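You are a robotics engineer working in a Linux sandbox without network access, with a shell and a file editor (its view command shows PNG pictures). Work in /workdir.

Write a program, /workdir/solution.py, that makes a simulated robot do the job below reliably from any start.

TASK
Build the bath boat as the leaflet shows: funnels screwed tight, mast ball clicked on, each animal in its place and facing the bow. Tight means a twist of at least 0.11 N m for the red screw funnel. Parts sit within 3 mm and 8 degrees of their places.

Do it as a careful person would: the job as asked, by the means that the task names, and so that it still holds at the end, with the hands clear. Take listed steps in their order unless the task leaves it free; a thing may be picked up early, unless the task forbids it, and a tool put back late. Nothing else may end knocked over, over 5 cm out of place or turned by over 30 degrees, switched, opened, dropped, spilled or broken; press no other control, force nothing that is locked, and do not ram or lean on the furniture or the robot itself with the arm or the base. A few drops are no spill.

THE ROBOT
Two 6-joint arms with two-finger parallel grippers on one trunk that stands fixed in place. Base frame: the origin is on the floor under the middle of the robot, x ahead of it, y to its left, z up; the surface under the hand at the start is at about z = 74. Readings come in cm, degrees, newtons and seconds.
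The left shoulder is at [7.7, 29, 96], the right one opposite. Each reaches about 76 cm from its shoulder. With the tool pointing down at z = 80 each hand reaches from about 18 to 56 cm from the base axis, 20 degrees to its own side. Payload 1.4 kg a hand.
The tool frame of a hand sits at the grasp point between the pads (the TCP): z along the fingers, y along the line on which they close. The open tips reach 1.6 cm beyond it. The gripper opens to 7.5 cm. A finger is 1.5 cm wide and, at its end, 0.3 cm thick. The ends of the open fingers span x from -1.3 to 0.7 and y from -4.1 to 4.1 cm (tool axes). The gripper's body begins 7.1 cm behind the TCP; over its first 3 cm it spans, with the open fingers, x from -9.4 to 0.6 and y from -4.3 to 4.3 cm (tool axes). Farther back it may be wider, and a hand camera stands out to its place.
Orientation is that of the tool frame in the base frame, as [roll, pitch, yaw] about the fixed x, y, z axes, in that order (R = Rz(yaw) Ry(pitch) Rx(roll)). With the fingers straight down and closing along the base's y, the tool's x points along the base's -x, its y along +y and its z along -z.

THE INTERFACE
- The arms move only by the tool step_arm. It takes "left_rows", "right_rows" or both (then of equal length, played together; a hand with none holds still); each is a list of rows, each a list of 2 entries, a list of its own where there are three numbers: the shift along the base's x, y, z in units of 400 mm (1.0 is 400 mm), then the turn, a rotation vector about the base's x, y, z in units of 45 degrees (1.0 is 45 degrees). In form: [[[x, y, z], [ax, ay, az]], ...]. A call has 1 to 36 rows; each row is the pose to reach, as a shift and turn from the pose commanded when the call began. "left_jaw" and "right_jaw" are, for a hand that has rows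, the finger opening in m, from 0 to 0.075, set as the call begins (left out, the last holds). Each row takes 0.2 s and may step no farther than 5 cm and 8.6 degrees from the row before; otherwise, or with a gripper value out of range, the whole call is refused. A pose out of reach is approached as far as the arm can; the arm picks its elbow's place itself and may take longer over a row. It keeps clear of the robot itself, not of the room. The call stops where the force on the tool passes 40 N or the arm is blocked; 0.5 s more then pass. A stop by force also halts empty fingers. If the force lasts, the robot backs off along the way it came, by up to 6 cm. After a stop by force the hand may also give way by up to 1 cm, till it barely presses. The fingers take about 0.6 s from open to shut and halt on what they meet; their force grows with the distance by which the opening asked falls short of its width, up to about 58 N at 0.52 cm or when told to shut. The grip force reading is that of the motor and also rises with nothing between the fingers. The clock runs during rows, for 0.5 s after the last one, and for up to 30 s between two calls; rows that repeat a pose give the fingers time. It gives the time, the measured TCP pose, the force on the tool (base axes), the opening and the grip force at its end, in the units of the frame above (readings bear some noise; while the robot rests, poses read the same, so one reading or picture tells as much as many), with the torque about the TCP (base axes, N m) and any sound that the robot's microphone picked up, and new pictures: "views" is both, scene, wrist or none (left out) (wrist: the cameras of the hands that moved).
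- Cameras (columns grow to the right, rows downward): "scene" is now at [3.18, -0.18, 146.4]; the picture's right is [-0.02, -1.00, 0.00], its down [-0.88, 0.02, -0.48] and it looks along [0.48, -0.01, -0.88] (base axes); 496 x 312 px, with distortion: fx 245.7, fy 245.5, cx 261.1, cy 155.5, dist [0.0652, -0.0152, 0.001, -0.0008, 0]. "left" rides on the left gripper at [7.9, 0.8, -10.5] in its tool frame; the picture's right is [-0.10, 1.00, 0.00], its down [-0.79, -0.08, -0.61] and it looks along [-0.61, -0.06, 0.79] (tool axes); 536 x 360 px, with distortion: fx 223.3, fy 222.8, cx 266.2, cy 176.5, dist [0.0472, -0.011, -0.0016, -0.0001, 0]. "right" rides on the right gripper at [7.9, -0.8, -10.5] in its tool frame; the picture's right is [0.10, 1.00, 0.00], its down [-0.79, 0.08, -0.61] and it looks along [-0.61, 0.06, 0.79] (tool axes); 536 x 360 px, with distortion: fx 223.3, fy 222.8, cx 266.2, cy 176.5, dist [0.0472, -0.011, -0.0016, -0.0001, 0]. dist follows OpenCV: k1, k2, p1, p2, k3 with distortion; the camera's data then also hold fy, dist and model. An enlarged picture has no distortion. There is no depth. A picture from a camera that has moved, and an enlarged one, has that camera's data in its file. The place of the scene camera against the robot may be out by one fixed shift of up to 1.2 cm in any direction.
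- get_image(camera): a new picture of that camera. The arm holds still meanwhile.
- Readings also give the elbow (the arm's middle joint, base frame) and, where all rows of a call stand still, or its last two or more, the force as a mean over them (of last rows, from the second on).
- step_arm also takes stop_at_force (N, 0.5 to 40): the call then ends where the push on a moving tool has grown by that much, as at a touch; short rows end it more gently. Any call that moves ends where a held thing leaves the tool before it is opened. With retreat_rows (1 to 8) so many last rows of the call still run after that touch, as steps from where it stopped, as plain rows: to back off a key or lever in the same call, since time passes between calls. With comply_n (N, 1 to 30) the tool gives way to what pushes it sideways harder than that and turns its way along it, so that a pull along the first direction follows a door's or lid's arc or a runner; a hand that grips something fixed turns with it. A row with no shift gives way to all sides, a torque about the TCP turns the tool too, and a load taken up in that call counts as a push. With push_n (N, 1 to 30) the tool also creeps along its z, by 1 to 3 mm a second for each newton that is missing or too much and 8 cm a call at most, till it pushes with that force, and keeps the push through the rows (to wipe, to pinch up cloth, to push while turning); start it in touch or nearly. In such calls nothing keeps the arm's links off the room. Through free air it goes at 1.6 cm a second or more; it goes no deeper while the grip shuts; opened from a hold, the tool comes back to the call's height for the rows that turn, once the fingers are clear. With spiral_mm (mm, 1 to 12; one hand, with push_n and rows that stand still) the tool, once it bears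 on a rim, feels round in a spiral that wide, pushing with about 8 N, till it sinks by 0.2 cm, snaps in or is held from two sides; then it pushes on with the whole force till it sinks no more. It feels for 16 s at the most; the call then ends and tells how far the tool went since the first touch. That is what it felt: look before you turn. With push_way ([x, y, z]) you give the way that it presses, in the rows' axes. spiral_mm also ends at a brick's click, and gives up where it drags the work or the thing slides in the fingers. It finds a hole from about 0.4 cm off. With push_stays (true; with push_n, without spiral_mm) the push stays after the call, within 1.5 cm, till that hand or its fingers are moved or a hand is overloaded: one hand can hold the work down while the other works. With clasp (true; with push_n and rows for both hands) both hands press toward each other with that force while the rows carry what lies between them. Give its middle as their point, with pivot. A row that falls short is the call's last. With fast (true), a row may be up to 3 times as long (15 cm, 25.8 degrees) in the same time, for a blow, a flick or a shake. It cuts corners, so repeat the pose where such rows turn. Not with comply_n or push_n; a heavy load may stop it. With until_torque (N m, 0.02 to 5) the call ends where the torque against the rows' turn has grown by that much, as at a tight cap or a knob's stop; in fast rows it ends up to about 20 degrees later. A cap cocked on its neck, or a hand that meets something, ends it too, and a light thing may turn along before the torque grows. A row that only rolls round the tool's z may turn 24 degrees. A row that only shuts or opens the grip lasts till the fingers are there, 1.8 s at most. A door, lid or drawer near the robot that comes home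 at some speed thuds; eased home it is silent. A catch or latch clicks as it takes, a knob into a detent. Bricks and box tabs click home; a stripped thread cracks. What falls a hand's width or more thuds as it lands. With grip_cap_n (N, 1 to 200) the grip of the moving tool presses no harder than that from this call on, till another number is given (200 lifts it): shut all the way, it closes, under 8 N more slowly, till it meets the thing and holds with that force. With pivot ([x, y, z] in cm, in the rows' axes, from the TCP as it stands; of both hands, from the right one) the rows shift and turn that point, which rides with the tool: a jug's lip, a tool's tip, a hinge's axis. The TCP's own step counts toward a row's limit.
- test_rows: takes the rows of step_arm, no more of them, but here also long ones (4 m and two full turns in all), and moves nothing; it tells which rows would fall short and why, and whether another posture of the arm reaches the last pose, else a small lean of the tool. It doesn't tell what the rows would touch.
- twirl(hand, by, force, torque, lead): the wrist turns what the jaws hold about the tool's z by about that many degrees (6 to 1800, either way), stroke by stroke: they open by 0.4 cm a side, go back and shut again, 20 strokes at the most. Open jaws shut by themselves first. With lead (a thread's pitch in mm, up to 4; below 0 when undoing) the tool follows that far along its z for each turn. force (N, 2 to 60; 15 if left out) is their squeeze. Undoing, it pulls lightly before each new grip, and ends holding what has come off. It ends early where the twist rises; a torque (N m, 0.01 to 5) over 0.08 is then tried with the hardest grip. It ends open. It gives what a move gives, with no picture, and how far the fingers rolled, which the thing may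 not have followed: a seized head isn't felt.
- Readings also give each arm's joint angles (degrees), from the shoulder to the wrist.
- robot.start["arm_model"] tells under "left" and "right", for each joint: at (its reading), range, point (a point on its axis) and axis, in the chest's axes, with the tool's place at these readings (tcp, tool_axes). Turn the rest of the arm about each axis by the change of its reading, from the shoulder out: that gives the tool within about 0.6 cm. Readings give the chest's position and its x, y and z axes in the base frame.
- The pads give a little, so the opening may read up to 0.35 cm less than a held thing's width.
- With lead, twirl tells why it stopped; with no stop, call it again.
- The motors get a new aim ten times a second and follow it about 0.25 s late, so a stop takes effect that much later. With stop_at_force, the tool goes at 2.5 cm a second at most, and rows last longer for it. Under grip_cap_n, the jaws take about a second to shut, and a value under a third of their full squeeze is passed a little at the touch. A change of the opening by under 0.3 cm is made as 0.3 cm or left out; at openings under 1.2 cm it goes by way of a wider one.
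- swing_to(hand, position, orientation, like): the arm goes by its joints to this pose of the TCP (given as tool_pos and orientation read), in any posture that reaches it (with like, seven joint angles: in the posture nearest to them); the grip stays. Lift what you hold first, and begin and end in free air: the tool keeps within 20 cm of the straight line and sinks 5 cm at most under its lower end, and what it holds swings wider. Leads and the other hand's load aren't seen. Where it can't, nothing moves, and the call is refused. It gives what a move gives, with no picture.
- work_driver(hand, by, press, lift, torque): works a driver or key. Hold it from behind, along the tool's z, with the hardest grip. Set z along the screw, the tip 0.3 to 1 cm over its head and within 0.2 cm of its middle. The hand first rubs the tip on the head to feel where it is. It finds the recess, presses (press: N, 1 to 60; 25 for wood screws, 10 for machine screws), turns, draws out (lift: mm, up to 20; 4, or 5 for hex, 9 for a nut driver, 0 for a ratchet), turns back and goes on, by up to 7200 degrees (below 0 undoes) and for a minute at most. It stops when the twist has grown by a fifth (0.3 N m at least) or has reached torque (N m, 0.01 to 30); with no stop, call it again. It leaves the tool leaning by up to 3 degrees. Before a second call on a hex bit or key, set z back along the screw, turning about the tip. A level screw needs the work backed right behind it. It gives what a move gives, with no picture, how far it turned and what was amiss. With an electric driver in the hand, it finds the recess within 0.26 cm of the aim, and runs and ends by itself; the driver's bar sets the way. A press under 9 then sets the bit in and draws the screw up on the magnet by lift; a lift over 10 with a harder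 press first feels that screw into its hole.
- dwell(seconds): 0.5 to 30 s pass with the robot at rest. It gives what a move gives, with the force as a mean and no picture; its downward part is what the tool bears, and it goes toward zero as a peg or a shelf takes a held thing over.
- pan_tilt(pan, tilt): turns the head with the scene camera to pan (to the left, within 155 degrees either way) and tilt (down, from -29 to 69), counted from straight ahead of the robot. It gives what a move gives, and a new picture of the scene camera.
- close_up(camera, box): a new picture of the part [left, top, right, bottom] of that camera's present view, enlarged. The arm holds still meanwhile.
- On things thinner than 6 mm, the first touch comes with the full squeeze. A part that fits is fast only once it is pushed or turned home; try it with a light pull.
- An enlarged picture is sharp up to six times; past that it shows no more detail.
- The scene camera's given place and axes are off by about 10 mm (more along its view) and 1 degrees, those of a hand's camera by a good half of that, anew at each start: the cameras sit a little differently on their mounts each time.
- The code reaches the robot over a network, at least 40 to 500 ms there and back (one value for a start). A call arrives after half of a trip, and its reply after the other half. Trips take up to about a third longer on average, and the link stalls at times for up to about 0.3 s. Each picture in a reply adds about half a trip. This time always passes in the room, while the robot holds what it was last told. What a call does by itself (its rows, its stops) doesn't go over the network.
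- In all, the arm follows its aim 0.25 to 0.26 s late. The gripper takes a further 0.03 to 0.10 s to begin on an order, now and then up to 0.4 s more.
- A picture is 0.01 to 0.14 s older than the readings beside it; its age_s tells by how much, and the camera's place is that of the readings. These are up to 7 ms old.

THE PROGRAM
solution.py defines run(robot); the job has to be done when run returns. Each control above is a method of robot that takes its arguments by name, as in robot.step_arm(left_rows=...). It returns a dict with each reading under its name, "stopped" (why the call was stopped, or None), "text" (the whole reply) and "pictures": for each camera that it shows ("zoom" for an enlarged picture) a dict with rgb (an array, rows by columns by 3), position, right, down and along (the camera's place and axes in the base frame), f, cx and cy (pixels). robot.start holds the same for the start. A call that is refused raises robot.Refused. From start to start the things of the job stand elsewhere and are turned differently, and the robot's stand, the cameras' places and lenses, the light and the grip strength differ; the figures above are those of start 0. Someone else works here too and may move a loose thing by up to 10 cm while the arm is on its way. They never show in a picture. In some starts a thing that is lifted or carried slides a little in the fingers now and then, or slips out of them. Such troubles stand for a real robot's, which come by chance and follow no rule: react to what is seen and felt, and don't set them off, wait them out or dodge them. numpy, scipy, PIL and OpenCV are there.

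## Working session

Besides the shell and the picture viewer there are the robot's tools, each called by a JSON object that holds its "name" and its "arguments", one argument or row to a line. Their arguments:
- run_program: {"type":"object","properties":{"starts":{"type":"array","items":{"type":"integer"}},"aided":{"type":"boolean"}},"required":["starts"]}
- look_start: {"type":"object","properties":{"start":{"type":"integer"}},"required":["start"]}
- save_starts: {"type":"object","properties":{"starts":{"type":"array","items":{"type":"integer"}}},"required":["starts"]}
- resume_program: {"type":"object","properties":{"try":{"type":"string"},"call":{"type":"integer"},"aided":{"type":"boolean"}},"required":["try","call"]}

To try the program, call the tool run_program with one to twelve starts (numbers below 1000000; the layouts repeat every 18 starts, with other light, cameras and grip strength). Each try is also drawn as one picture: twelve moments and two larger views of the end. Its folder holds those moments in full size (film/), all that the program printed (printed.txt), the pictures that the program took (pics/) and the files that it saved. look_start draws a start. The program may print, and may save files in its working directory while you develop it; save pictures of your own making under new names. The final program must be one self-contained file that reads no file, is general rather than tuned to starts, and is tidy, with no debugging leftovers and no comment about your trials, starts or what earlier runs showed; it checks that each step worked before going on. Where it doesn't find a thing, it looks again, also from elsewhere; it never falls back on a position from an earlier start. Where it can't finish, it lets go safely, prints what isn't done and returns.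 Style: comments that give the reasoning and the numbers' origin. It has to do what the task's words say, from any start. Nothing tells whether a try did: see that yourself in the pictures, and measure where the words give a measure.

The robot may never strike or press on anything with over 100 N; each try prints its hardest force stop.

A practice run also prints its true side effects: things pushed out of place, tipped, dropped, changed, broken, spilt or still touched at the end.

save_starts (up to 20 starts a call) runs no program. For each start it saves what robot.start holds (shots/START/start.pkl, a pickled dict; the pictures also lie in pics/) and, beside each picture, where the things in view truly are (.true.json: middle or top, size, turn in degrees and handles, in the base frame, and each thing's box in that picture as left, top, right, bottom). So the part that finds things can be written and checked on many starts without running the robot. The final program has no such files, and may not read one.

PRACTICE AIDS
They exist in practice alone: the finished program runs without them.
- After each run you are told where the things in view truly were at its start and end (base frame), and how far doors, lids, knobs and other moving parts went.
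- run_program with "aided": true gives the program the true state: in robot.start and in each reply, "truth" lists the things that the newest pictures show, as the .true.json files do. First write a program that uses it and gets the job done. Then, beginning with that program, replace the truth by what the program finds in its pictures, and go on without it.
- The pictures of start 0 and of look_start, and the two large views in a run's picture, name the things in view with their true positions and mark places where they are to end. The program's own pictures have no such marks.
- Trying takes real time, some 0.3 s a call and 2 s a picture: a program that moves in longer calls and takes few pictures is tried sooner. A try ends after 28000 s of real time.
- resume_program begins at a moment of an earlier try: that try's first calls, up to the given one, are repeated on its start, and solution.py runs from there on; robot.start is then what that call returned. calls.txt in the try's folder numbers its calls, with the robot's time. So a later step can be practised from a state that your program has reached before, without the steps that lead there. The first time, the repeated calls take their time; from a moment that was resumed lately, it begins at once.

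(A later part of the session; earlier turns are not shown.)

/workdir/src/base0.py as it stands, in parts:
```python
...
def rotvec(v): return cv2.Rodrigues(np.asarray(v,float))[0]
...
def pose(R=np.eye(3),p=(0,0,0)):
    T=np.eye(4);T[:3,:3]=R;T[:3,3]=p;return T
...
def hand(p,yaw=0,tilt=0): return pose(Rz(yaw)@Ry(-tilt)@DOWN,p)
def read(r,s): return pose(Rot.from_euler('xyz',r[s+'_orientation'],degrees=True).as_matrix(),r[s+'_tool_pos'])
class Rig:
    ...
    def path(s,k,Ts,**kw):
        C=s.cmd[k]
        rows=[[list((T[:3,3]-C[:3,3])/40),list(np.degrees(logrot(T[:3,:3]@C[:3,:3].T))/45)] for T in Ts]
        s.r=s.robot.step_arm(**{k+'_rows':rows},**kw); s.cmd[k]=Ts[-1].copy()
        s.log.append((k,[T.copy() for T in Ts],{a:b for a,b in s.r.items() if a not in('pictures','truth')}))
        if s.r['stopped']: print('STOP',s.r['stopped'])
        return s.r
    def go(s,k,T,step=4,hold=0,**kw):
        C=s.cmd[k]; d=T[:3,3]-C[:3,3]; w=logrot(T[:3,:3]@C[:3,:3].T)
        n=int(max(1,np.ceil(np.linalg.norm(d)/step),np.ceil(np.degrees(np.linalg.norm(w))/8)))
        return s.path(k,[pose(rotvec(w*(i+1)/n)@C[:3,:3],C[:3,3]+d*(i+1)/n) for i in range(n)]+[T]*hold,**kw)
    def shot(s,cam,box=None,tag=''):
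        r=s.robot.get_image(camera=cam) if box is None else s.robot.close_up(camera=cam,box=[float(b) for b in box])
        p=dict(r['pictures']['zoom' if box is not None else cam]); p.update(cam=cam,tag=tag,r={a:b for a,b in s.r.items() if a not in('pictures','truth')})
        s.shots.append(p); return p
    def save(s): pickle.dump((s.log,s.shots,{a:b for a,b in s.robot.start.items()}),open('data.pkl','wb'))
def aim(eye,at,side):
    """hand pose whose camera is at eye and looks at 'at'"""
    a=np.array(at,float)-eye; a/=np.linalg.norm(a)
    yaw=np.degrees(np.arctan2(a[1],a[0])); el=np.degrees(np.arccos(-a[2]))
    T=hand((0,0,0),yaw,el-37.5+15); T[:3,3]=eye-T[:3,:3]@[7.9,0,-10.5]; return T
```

```bash
cd /workdir; cat > src/kin0.py <<'EOF'
class Chain:
    def __init__(s,m,chest):
        k=[i for i,(a,b) in enumerate(m['range']) if b>a]
        s.k=k; s.at=np.radians(np.array(m['at'])[k]); s.lim=np.radians(np.array(m['range'])[k])
        s.pt=np.array(m['point'])[k]+chest; s.ax=np.array(m['axis'])[k]; s.ax/=np.linalg.norm(s.ax,axis=1)[:,None]
        u,_,v=np.linalg.svd(np.array(m['tool_axes']).T); s.T0=pose(u@v,np.array(m['tcp'])+chest)
    def fk(s,q,jac=False):
        R=np.eye(3);t=np.zeros(3);A=np.zeros((6,3));P=np.zeros((6,3))
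        for i in range(6):
            A[i]=R@s.ax[i];P[i]=R@s.pt[i]+t
            Ri=rotvec(s.ax[i]*(q[i]-s.at[i])); t=t+R@(s.pt[i]-Ri@s.pt[i]); R=R@Ri
        T=pose(R,t)@s.T0
        if not jac: return T
        return T,np.vstack([np.cross(A,T[:3,3]-P).T,A.T])
    def ik(s,T,q):
        q=np.array(q,float)
        for i in range(30):
            F,J=s.fk(q,True); e=np.r_[T[:3,3]-F[:3,3],cv2.Rodrigues(T[:3,:3]@F[:3,:3].T)[0].ravel()]
            if abs(e).max()<1e-5: break
            d=np.linalg.solve(J,e); q+=d*min(1,.4/abs(d).max())
        return q
EOF
cat src/base0.py src/kin0.py - > tools/t1.py <<'EOF'
np.set_printoptions(precision=2,suppress=True,linewidth=170)
for n in (0,5):
    log,shots,st=pickle.load(open(f'runs/004_start{n}/data.pkl','rb'))
    ch=Chain(st['arm_model']['right'],np.array([0,0,96.]))
    print(ch.pt, np.linalg.norm(np.diff(ch.pt,axis=0),axis=1), ch.T0[:3,:3].T@(ch.pt[3:]-ch.T0[:3,3]).T)
    for k,Ts,r in log[2:(40 if n==0 else 3)]:
        q=np.radians(np.array(r['right_joint angles'])[ch.k])
        qa=ch.ik(read(r,k),q); qc=ch.ik(Ts[-1],q); F,J=ch.fk(qa,True)
        J=J.copy();J[:3]/=100
        print(np.degrees(qa),np.degrees(qc-qa),J.T@np.r_[r['right_force'],r['right_wrist_torque']], np.degrees(qa-q)[1:4])
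EOF
python3 tools/t1.py
```

```text
[[  6.   -30.    91.91]
 [  7.74 -29.01  96.  ]
 [ 12.84 -26.13 121.74]
 [ 34.78 -13.73 120.93]
 [ 38.1  -11.86 113.46]
 [ 34.59 -13.81 110.  ]] [ 4.55 26.4  25.21  8.39  5.3 ] [[ -4.36  -7.87  -4.4 ]
 [  0.06   1.9    0.  ]
 [-24.03 -16.63 -13.1 ]]
[38.76 50.73 53.77 76.12 89.86 -5.64] [ 0.29  0.47 -0.05 -1.04  0.14 -0.31] [-0.2   0.37  1.54  1.62  0.05  0.07] [-0.07  0.07  0.02]
[38.77 50.83 53.59 76.2  89.86 -5.64] [ 0.21  0.64 -0.36 -0.9   0.14 -0.39] [ 0.01  0.98  1.92  1.68 -0.05  0.08] [ 0.03 -0.11  0.1 ]
[38.79 51.18 53.02 76.31 89.96 -5.72] [ 0.12  0.55 -0.26 -0.79  0.05 -0.38] [-0.1   0.7   1.84  1.78  0.    0.13] [ 0.08 -0.18  0.11]
[38.77 51.44 52.4  76.37 89.93 -5.74] [ 0.06  0.56 -0.14 -0.62  0.08 -0.44] [ 0.04  0.99  1.89  1.61 -0.04  0.15] [ 0.04 -0.1   0.07]
[38.73 51.63 52.18 76.3  89.92 -5.88] [ 0.03  0.64 -0.42 -0.34  0.09 -0.37] [-0.06  1.15  2.03  1.67 -0.05  0.1 ] [-0.07  0.08  0.  ]
[38.6  52.19 51.05 76.48 89.87 -6.  ] [ 0.01  0.64 -0.31 -0.05  0.13 -0.39] [-0.29  1.25  2.68  2.4   0.09  0.08] [-0.01  0.05 -0.02]
[38.59 52.8  50.11 76.69 89.96 -6.12] [-0.13  0.6  -0.42  0.22  0.04 -0.43] [-0.04  1.08  1.96  1.66 -0.03  0.1 ] [ 0.    0.01 -0.01]
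[38.57 52.58 50.5  76.42 89.95 -6.13] [-0.04  0.54 -0.28  0.25  0.05 -0.34] [ 0.33 -0.28 -0.01  0.19 -0.14  0.08] [-0.12  0.2  -0.08]
[38.71 52.58 50.76 76.37 89.87 -6.09] [-0.1   0.25 -0.02  0.06  0.13 -0.3 ] [-0.54  0.58  1.57  1.51  0.2  -0.01] [-0.02  0.16 -0.13]
[38.66 52.55 50.8  76.37 89.87 -6.15] [ 0.02  0.    0.45 -0.17  0.13 -0.18] [ 0.05 -0.75 -0.8  -0.46 -0.06  0.03] [-0.05  0.1  -0.03]
[38.69 52.55 51.21 76.36 89.92 -6.11] [ 0.06 -0.27  0.55 -0.39  0.09 -0.14] [-0.6  -0.99 -1.28 -0.86  0.22 -0.04] [ 0.05 -0.19  0.16]
[38.83 52.32 52.19 76.   89.96 -6.07] [ 0.07 -0.59  0.56 -0.48  0.05 -0.03] [ 0.11 -0.78 -1.33 -1.04 -0.06  0.04] [ 0.02 -0.01 -0.  ]
[38.83 52.15 53.27 75.5  89.9  -6.07] [ 0.22 -0.95  0.45 -0.42  0.1   0.12] [ 0.38 -0.37 -1.53 -1.59 -0.09 -0.01] [-0.05  0.07 -0.1 ]
[38.86 52.31 53.   75.71 89.91 -6.04] [ 0.29 -0.89  0.33 -0.45  0.09  0.19] [ 0.23 -0.21 -1.02 -1.09 -0.05 -0.07] [ 0.11 -0.2   0.11]
[38.94 52.33 52.93 75.76 89.91 -6.06] [ 0.3  -0.7   0.   -0.32  0.09  0.3 ] [-0.35  0.07 -0.16 -0.23  0.12 -0.04] [ 0.03 -0.07  0.06]
[39.03 52.38 52.87 75.77 89.91 -6.07] [ 0.3  -0.53 -0.33 -0.16  0.09  0.4 ] [-0.38 -0.15 -0.13 -0.05  0.17 -0.05] [ 0.08 -0.13  0.07]
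[39.03 52.33 52.89 75.7  89.9  -6.07] [ 0.4  -0.26 -0.76  0.1   0.1   0.5 ] [-0.21  0.77  1.05  0.73  0.13 -0.06] [ 0.03 -0.01 -0.1 ]
[39.37 52.36 52.19 75.86 89.95 -5.83] [ 0.24  0.15 -0.88  0.31  0.06  0.44] [-0.22  0.82  1.41  1.12  0.08 -0.05] [-0.14  0.09 -0.04]
[39.42 52.65 51.24 76.22 89.92 -5.79] [ 0.37  0.33 -0.77  0.34  0.09  0.57] [-0.63  1.41  2.79  2.4   0.27 -0.1 ] [ 0.05 -0.16  0.12]
[39.47 52.57 51.14 76.21 89.9  -5.83] [ 0.23  0.18 -0.25  0.15  0.11  0.53] [-0.74  0.58  0.89  0.67  0.25 -0.09] [ 0.07 -0.16  0.11]
[39.48 52.59 51.12 76.2  89.9  -5.82] [ 0.13 -0.07  0.19 -0.03  0.11  0.43] [-0.25  0.81  1.12  0.79  0.1  -0.05] [ 0.09 -0.18  0.1 ]
[39.44 52.52 51.24 76.15 89.9  -5.76] [ 0.08 -0.23  0.48 -0.16  0.11  0.28] [ 0.19  0.05 -0.1  -0.15 -0.08 -0.02] [ 0.02 -0.16  0.15]
[39.4  52.46 51.45 76.01 89.9  -5.81] [ 0.03 -0.39  0.69 -0.21  0.11  0.23] [ 0.17 -0.55 -1.21 -1.1  -0.08  0.01] [ 0.06 -0.05  0.01]
[39.32 52.35 52.36 75.9  89.97 -5.79] [-0.07 -0.72  0.58 -0.46  0.04  0.02] [-0.05 -0.46 -1.24 -1.17 -0.01  0.02] [ 0.05 -0.24  0.1 ]
[39.23 52.15 53.26 75.5  89.9  -5.78] [-0.17 -0.95  0.45 -0.42  0.11 -0.17] [ 0.16 -0.91 -1.99 -1.74 -0.07  0.04] [ 0.05 -0.04  0.  ]
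[39.24 52.15 53.27 75.5  89.9  -5.76] [-0.19 -0.95  0.23 -0.19  0.11 -0.19] [-0.32 -0.68 -1.43 -1.27  0.14 -0.07] [-0.05  0.07  0.  ]
[39.21 52.15 53.15 75.62 89.9  -5.8 ] [-0.15 -0.96  0.13 -0.09  0.11 -0.15] [ 0.55 -0.67 -1.66 -1.54 -0.21  0.07] [ 0.05 -0.15  0.12]
[39.2  52.13 53.19 75.6  89.9  -5.8 ] [-0.14 -0.94 -0.13  0.15  0.11 -0.14] [ 0.1  -0.27 -1.39 -1.5  -0.05  0.02] [ 0.03 -0.01  0.1 ]
[39.15 52.14 53.16 75.61 89.9  -5.85] [-0.09 -0.96 -0.32  0.37  0.11 -0.09] [ 0.08  0.27 -0.72 -1.07 -0.03  0.02] [ 0.04 -0.04  0.01]
[39.19 52.24 52.88 76.09 89.93 -5.81] [-0.13 -1.06 -0.5   0.34  0.08 -0.14] [-0.14  0.96  0.64  0.08 -0.04  0.03] [ 0.04 -0.02 -0.01]
[39.18 52.17 52.86 76.19 89.93 -5.82] [-0.12 -0.98 -0.94  0.7   0.08 -0.12] [ 0.06  0.75  0.26 -0.27 -0.03 -0.01] [-0.03  0.06 -0.11]
[39.16 52.08 53.01 76.04 89.92 -5.84] [-0.1  -0.89 -0.85  0.63  0.09 -0.11] [ 0.2   0.63 -0.22 -0.71 -0.11  0.06] [-0.12  0.21 -0.16]
[39.19 52.24 52.73 76.25 89.93 -5.81] [-0.13 -1.05 -0.35  0.19  0.08 -0.14] [ 0.5   0.73  0.46  0.03 -0.22  0.12] [ 0.04 -0.07  0.05]
[39.15 52.1  52.92 76.1  89.92 -5.85] [-0.1  -0.92 -0.3   0.11  0.09 -0.1 ] [-0.41  0.24 -1.07 -1.44  0.12 -0.01] [0.   0.02 0.  ]
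[39.16 52.07 52.99 76.06 89.92 -5.84] [-0.1  -0.89 -0.15 -0.08  0.09 -0.11] [ 0.45 -0.05 -0.58 -0.67 -0.17  0.02] [-0.03  0.09 -0.04]
[39.13 52.09 52.99 75.94 89.91 -5.87] [-0.07 -0.9   0.3  -0.41  0.1  -0.07] [ 0.33 -0.73 -1.52 -1.31 -0.09  0.02] [-0.01 -0.01  0.04]
[39.19 52.15 53.06 75.71 89.9  -5.81] [-0.14 -0.95  0.66 -0.62  0.11 -0.14] [-0.08 -1.03 -1.45 -0.99  0.03  0.  ] [ 0.15 -0.24  0.11]
[[  6.   -30.    91.91]
 [  7.67 -28.9   96.  ]
 [ 15.11 -23.99 120.85]
 [ 36.18 -10.12 120.86]
 [ 39.42  -7.99 113.42]
 [ 36.08 -10.16 109.93]] [ 4.55 26.4  25.23  8.39  5.3 ] [[ -4.37  -7.7   -4.39]
 [  0.03   2.16  -0.  ]
 [-24.03 -16.63 -13.1 ]]
[38.93 50.31 54.67 75.43 89.94 -5.48] [ 0.12  0.87 -0.9  -0.38  0.06 -0.48] [-0.26  0.67  1.94  1.87  0.07  0.08] [-0.09  0.17 -0.07]
```

```bash
cd /workdir; cat src/base0.py src/kin0.py - > solution.py <<'EOF'
def proj(p,X):
    d=np.array(X,float)-p['position']; return np.array([d@p['right']/(d@p['along'])*p['f']+p['cx'],d@p['down']/(d@p['along'])*p['f']+p['cy']])
def run(robot):
    import sys; sys.stdout=open('log.txt','w')
    g=Rig(robot)
    g.go('left',hand((28,38,99)));g.go('right',hand((28,-38,99)))
    def view(k,at,az,el,dist,zooms,tag):
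        a=np.array([np.sin(np.radians(el))*np.cos(np.radians(az)),np.sin(np.radians(el))*np.sin(np.radians(az)),-np.cos(np.radians(el))])
        T=aim(np.array(at)-a*dist,at,k)
        print(tag,T[:3,3])
        g.go(k,T,hold=1); p=g.shot(k,tag=tag); c=proj(p,at)
        for z in zooms:
            w=np.array([536,360])/z/2; cc=np.clip(c,w,np.array([536,360])-w)
            g.shot(k,[*(cc-w),*(cc+w)],tag=tag)
    g.go('left',hand((42,28,95),0,35)); p=g.shot('left',tag='leaf')
    for j in range(3):
        for i in range(3): g.shot('left',[70+i*134,j*90,70+i*134+134,j*90+90],tag='leaf')
    for tag,at,az in [('cabin',(48.1,40.9,76),20),('bar',(49.9,27,75),0),('funnel',(46,24,76),-20),('roof',(36.1,32.1,74.5),0),('wheel',(24.3,23.5,76),-20)]:
        view('left',at,az,22,24,[3],tag)
        if tag!='wheel': view('left',at,az,55,26,[3],tag)
    view('left',(53,9,78),-25,40,27,[2],'stern')
    view('left',(52,-2,77),-35,40,30,[1.5],'hull')
    view('left',(28.9,-2.5,75),-55,22,32,[1.3],'deck')
    g.go('left',hand((28,38,99)))
    view('right',(28.9,3,75),55,22,24,[2],'deck')
    view('right',(28.9,-9,75),45,22,24,[2],'deck')
    view('right',(52,-3,76),35,45,28,[2],'hull')
    for tag,at,az in [('girb',(49.1,-25.3,77.4),10),('pennant',(49.4,-34.1,75.5),10),('foxb',(45.3,-41.5,76.3),0),('lionb',(33.7,-29.8,76.3),-10),('mast',(43.3,-48.2,80.3),-25),('buoy',(33.2,-48.1,74.6),-30)]:
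        view('right',at,az,22,30,[4 if tag!='mast' else 2.5],tag)
        view('right',at,az,58,30,[4 if tag!='mast' else 2.5],tag)
    view('right',(23,-28,76),0,22,26,[3],'heads')
    view('right',(66.9,-38.8,75.7),-8,58,28,[4],'foxh')
    g.save()
EOF
```

```text
(no output)
```

{"name": "run_program", "arguments": {
  "starts": [0]
}}

```text
start 0: the program ran to its end; ended at 95 s after 101 calls; force stops 0; side effects: none; picture: runs/005_start0/film.png
truly, at the start (base frame, cm): blue boat hull middle [51.8, -2.7, 80.1], turned -97.0 degrees; steel ballast bar middle [49.9, 30.5, 74.8], turned -75.0 degrees; red paddle wheel middle [24.3, 23.5, 76.1], turned 135.0 degrees; cream boat deck middle [28.9, -2.5, 75.4], turned 102.0 degrees; white boat cabin middle [48.1, 40.9, 76.0], turned 56.0 degrees; green cabin roof middle [36.1, 32.1, 74.5], turned -123.0 degrees; brown boat mast middle [43.3, -48.2, 80.3], turned -65.0 degrees; striped lifebuoy middle [33.2, -48.1, 74.6], turned 124.0 degrees; striped lifebuoy middle [39.0, -42.7, 74.6], turned 176.0 degrees; yellow pennant middle [49.4, -34.1, 75.5], turned -26.0 degrees; giraffe body middle [49.1, -25.3, 77.4], turned -117.0 degrees; giraffe head middle [23.9, -24.6, 75.8], turned -31.0 degrees; lion body middle [33.7, -29.8, 76.3], turned -132.0 degrees; lion head middle [22.2, -31.6, 75.8], turned -106.0 degrees; fox body middle [45.3, -41.5, 76.3], turned -164.0 degrees; fox head middle [66.9, -38.8, 75.7], turned 4.0 degrees
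truly, at the end (base frame, cm): blue boat hull middle [51.8, -2.7, 80.1], turned -97.0 degrees; steel ballast bar middle [49.9, 30.5, 74.8], turned -75.0 degrees; red paddle wheel middle [24.3, 23.5, 76.1], turned 135.0 degrees; cream boat deck middle [28.9, -2.5, 75.4], turned 102.0 degrees; white boat cabin middle [48.1, 40.9, 76.0], turned 56.0 degrees; green cabin roof middle [36.1, 32.1, 74.5], turned -123.0 degrees; brown boat mast middle [43.3, -48.2, 80.3], turned -65.0 degrees; striped lifebuoy middle [33.2, -48.1, 74.6], turned 124.0 degrees; striped lifebuoy middle [39.0, -42.7, 74.6], turned 176.0 degrees; yellow pennant middle [49.4, -34.1, 75.5], turned -26.0 degrees; giraffe body middle [49.1, -25.3, 77.4], turned -117.0 degrees; giraffe head middle [23.9, -24.6, 75.8], turned -31.0 degrees; lion body middle [33.7, -29.8, 76.3], turned -132.0 degrees; lion head middle [22.2, -31.6, 75.8], turned -106.0 degrees; fox body middle [45.3, -41.5, 76.3], turned -164.0 degrees; fox head middle [66.9, -38.8, 75.7], turned 4.0 degrees
```

```bash
cd /workdir; cat > tools/sheet.py <<'EOF'
import numpy as np, cv2
from PIL import Image
def sheet(ims,cols,name,labels=None,scale=1,gamma=1):
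    h=max(i.shape[0] for i in ims); w=max(i.shape[1] for i in ims)
    rows=-(-len(ims)//cols); S=np.zeros((rows*h,cols*w,3),np.uint8)
    for n,i in enumerate(ims):
        i=(255*(i/255.)**gamma).astype(np.uint8)
        if labels: cv2.putText(i,str(labels[n]),(3,14),0,.5,(255,255,255),1)
        S[n//cols*h:n//cols*h+i.shape[0],n%cols*w:n%cols*w+i.shape[1]]=i
    if scale!=1: S=cv2.resize(S,None,fx=scale,fy=scale,interpolation=cv2.INTER_AREA if scale<1 else cv2.INTER_CUBIC)
    Image.fromarray(S).save(name)
EOF
cat > tools/t2.py <<'EOF'
import pickle,sys; sys.path.insert(0,'tools')
from sheet import *
log,shots,st=pickle.load(open('runs/005_start0/data.pkl','rb'))
sheet([s['rgb'] for s in shots[1:10]],3,'pics/a.png',gamma=.8)
z=[(i,s) for i,s in enumerate(shots) if i>9 and s['f']>230]
for n in range(3):
    zz=z[n*9:n*9+(9 if n<2 else 12)]
    sheet([s['rgb'] for i,s in zz],3,f'pics/b{n}.png',[f"{i} {s['tag']}" for i,s in zz],gamma=.75)
print(len(z))
EOF
python3 tools/t2.py; grep STOP runs/005_start0/log.txt
```

```text
29
```

View /workdir/pics/a.png

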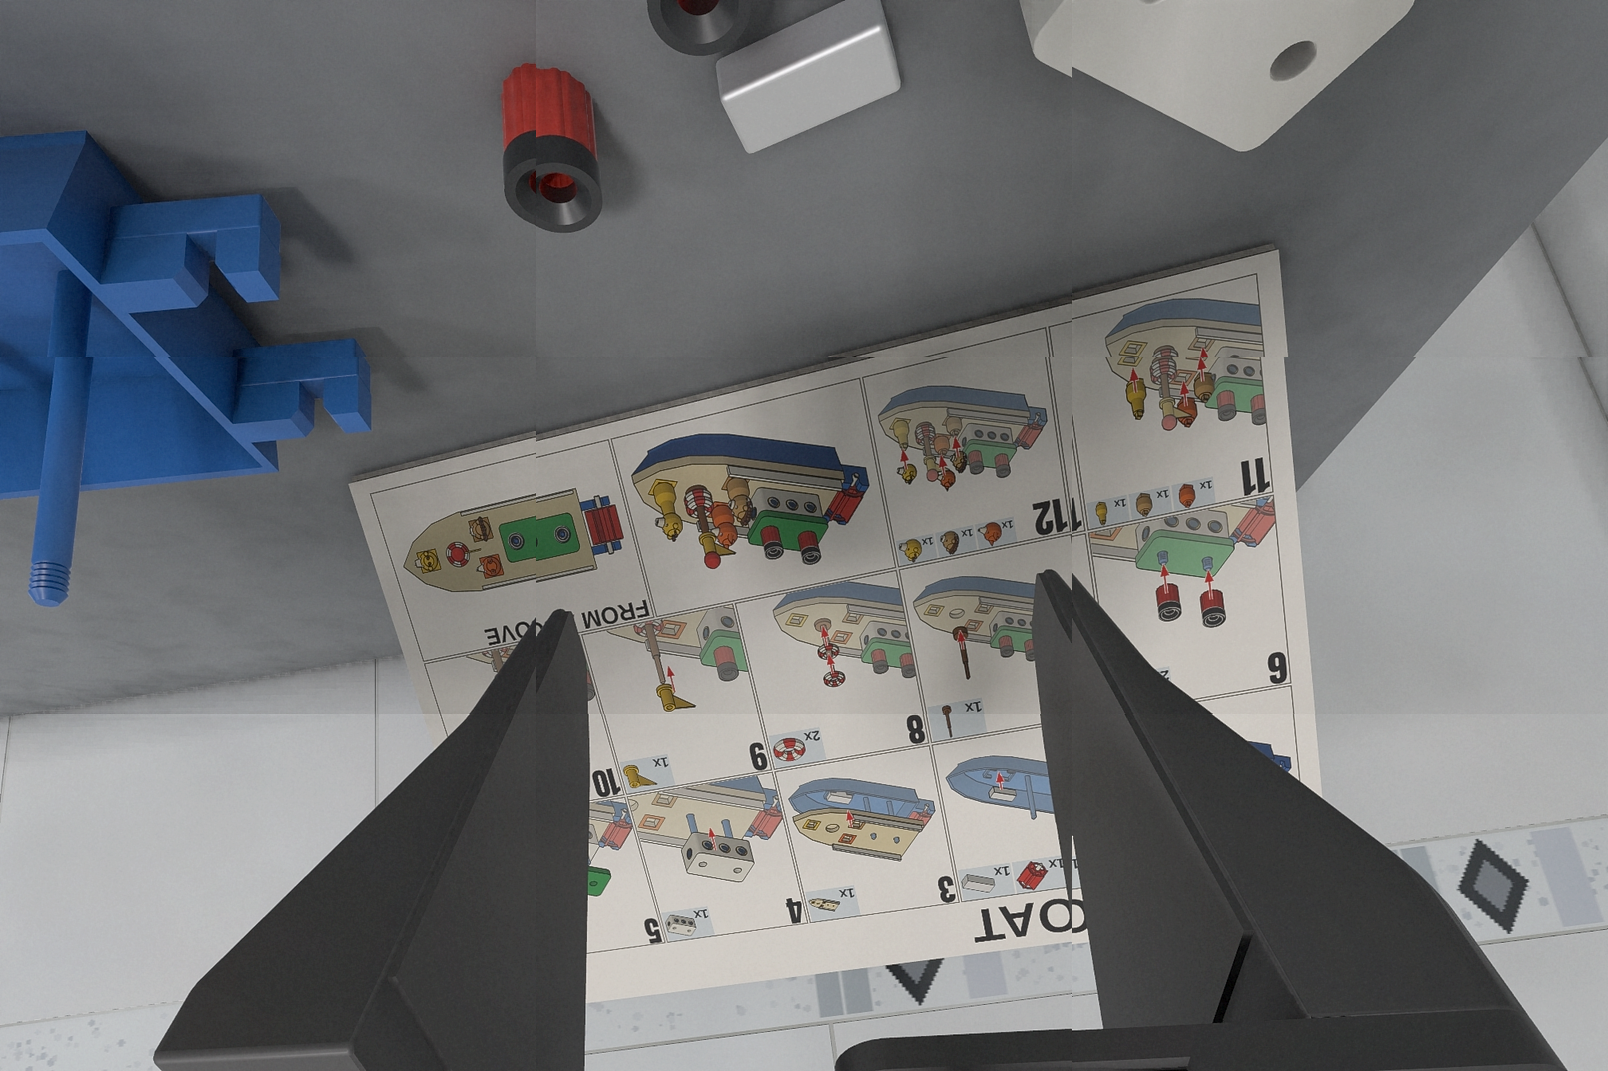

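View /workdir/pics/b0.png

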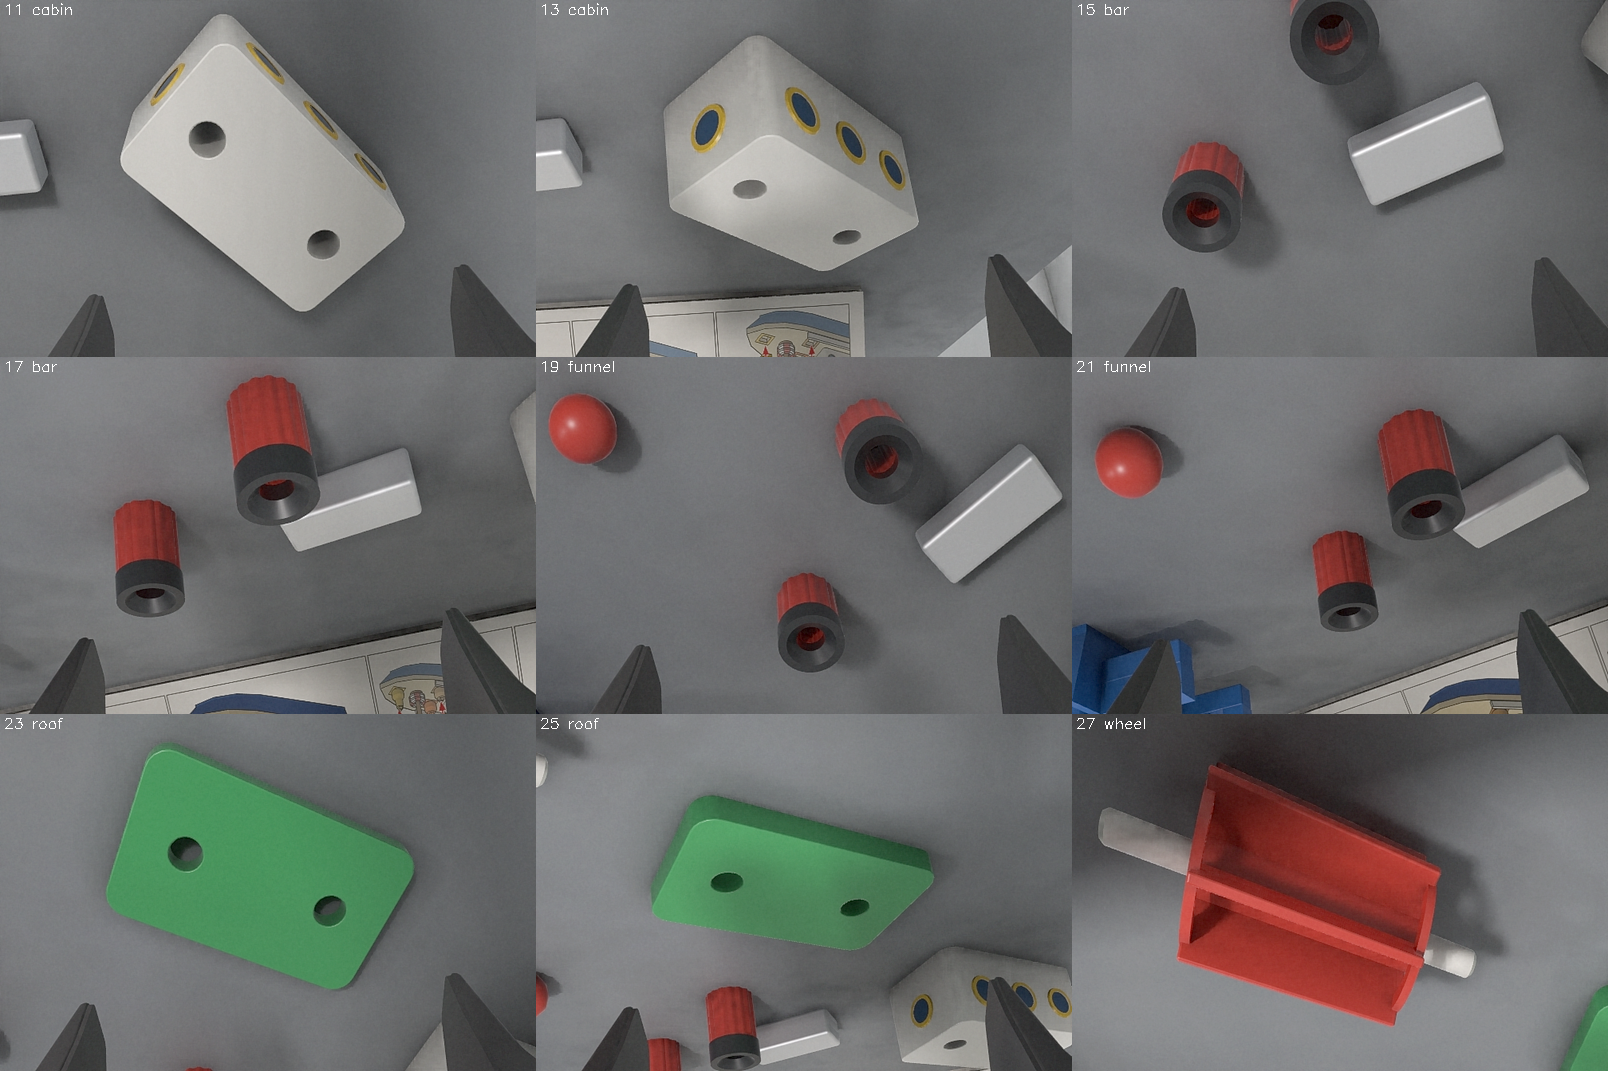

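View /workdir/pics/b1.png

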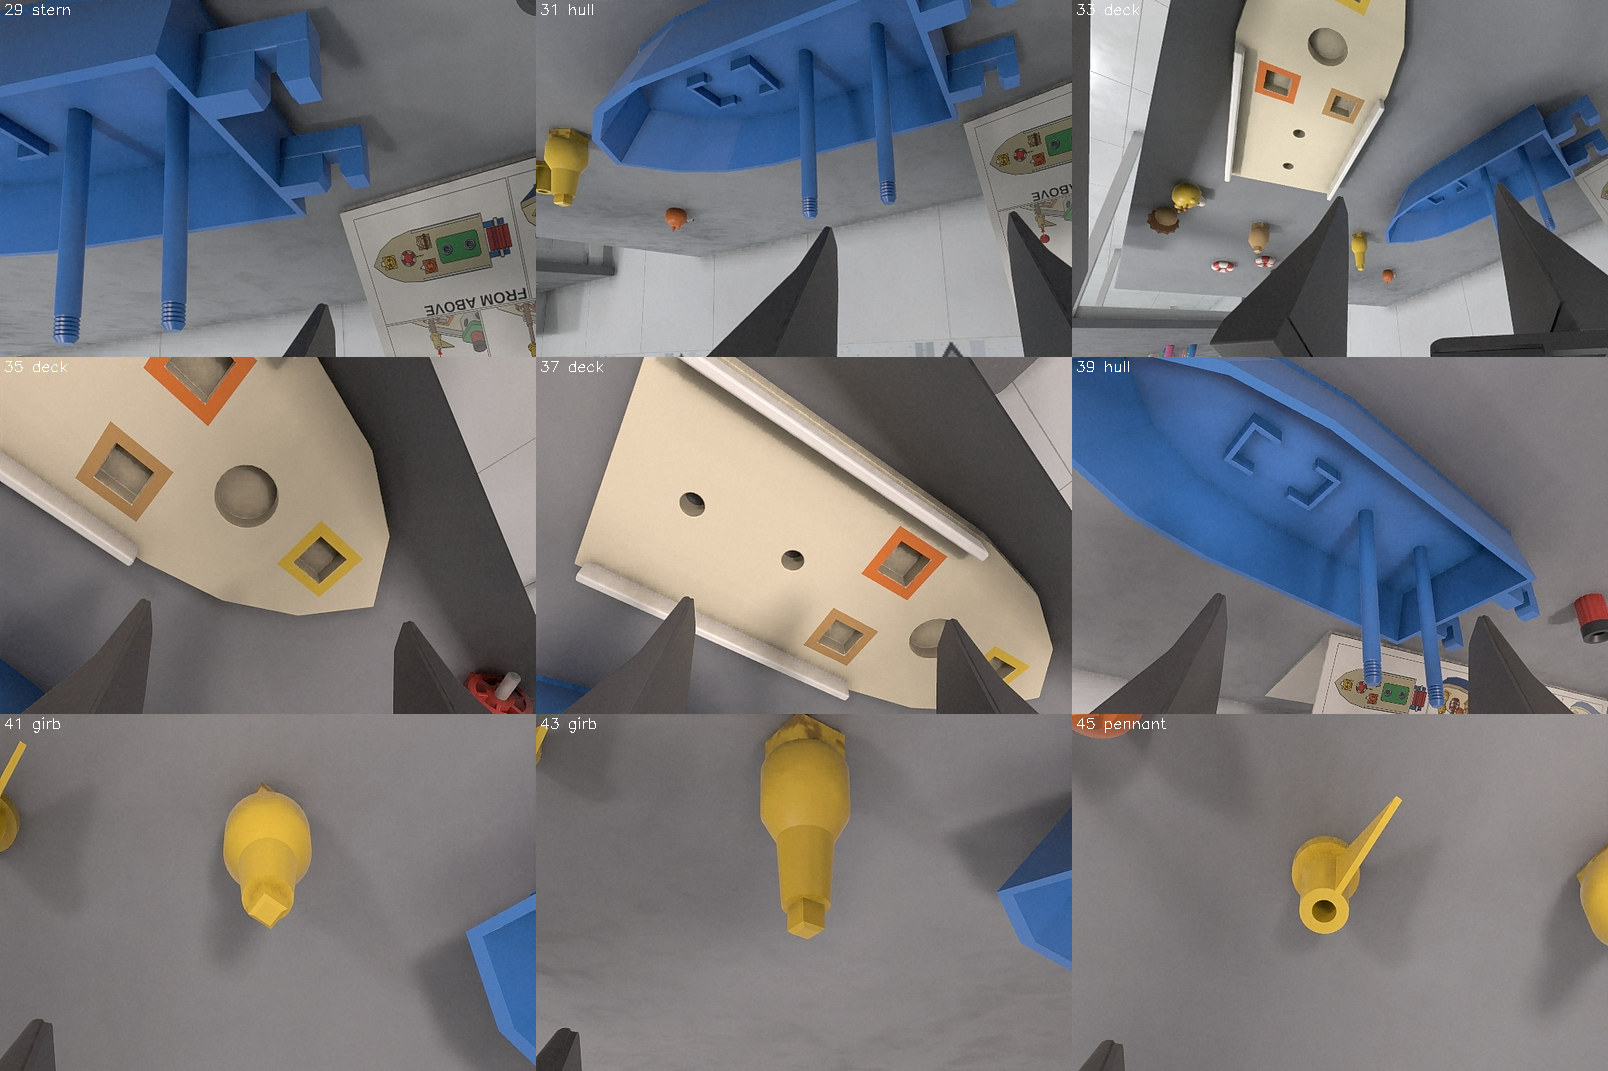

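View /workdir/pics/b2.png

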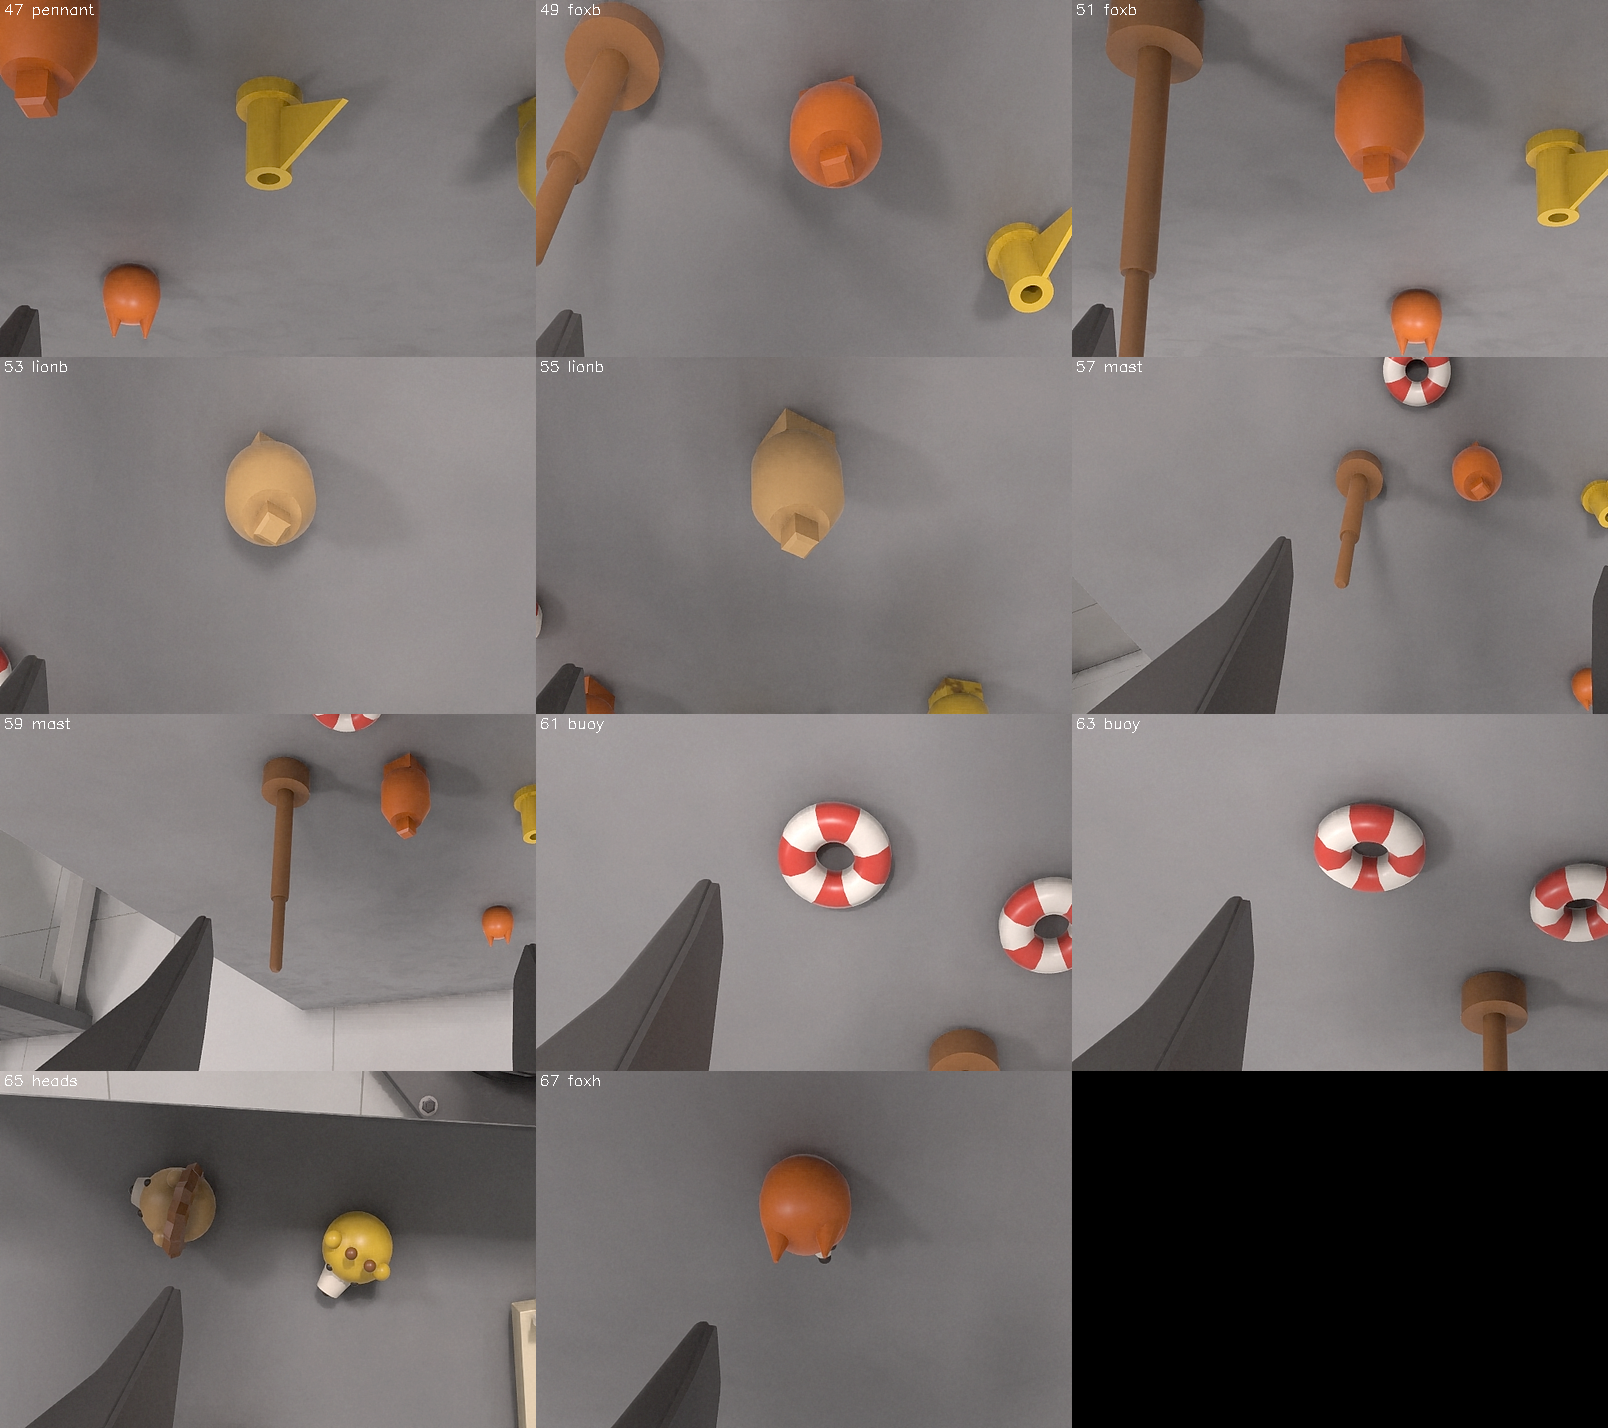

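```bash
cd /workdir
cat > tools/rect.py <<'EOF'
import numpy as np, cv2, json
from PIL import Image
def load(path):
    d=json.load(open(path+'.json')); d={k:np.array(v) if isinstance(v,list) else v for k,v in d.items()}; d['rgb']=np.array(Image.open(path+'.png').convert('RGB')); return d
def rect(pics,O,ex,ey,xr,yr,ppc,grid=1):
    xs=np.arange(xr[0],xr[1],1/ppc); ys=np.arange(yr[1],yr[0],-1/ppc); X,Y=np.meshgrid(xs,ys)
    P=np.array(O)+X[...,None]*ex+Y[...,None]*ey; out=np.zeros(X.shape+(3,),np.uint8)
    for p in pics:
        d=P-p['position']; z=d@p['along']; u=d@p['right']/z*p['f']+p['cx']; v=d@p['down']/z*p['f']+p['cy']
        im=cv2.remap(p['rgb'],u.astype('f4'),v.astype('f4'),cv2.INTER_CUBIC); ok=(u>=0)&(v>=0)&(u<p['rgb'].shape[1]-1)&(v<p['rgb'].shape[0]-1)
        out[ok]=im[ok]
    out=(255*(out/255.)**.7).astype(np.uint8); o2=out.copy()
    for x in np.arange(np.ceil(xr[0]),xr[1],grid):
        i=int(round((x-xr[0])*ppc)); o2[:,min(i,len(xs)-1)]=255 if x else (255,0,0); cv2.putText(out,f'{x:g}',(i+1,10),0,.35,(255,255,0))
    for y in np.arange(np.ceil(yr[0]),yr[1],grid):
        i=int(round((yr[1]-y)*ppc)); o2[min(i,len(ys)-1)]=255 if y else (255,0,0); cv2.putText(out,f'{y:g}',(0,i-1),0,.35,(255,255,0))
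    return (out*.75+o2*.25).astype(np.uint8)
EOF
cat > tools/t3.py <<'EOF'
import sys,glob; sys.path.insert(0,'tools')
from rect import *
fs=sorted(glob.glob('runs/003_start0/pics/*zoom.json')); P=[load(f[:-5]) for f in fs]
def ax(a): a=np.radians(a); return np.array([np.cos(a),np.sin(a),0]),np.array([-np.sin(a),np.cos(a),0])
a=rect(P[4:],(28.9,-2.5,75.6),*ax(102),(-20,17),(-8.5,8.5),40)
b=rect(P[4:],(51.8,-2.7,78.6),*ax(-97),(-20,17),(-8.5,8.5),40)
Image.fromarray(np.vstack([a,b])).save('pics/a.png')
EOF
python3 tools/t3.py
```

```text
(no output)
```

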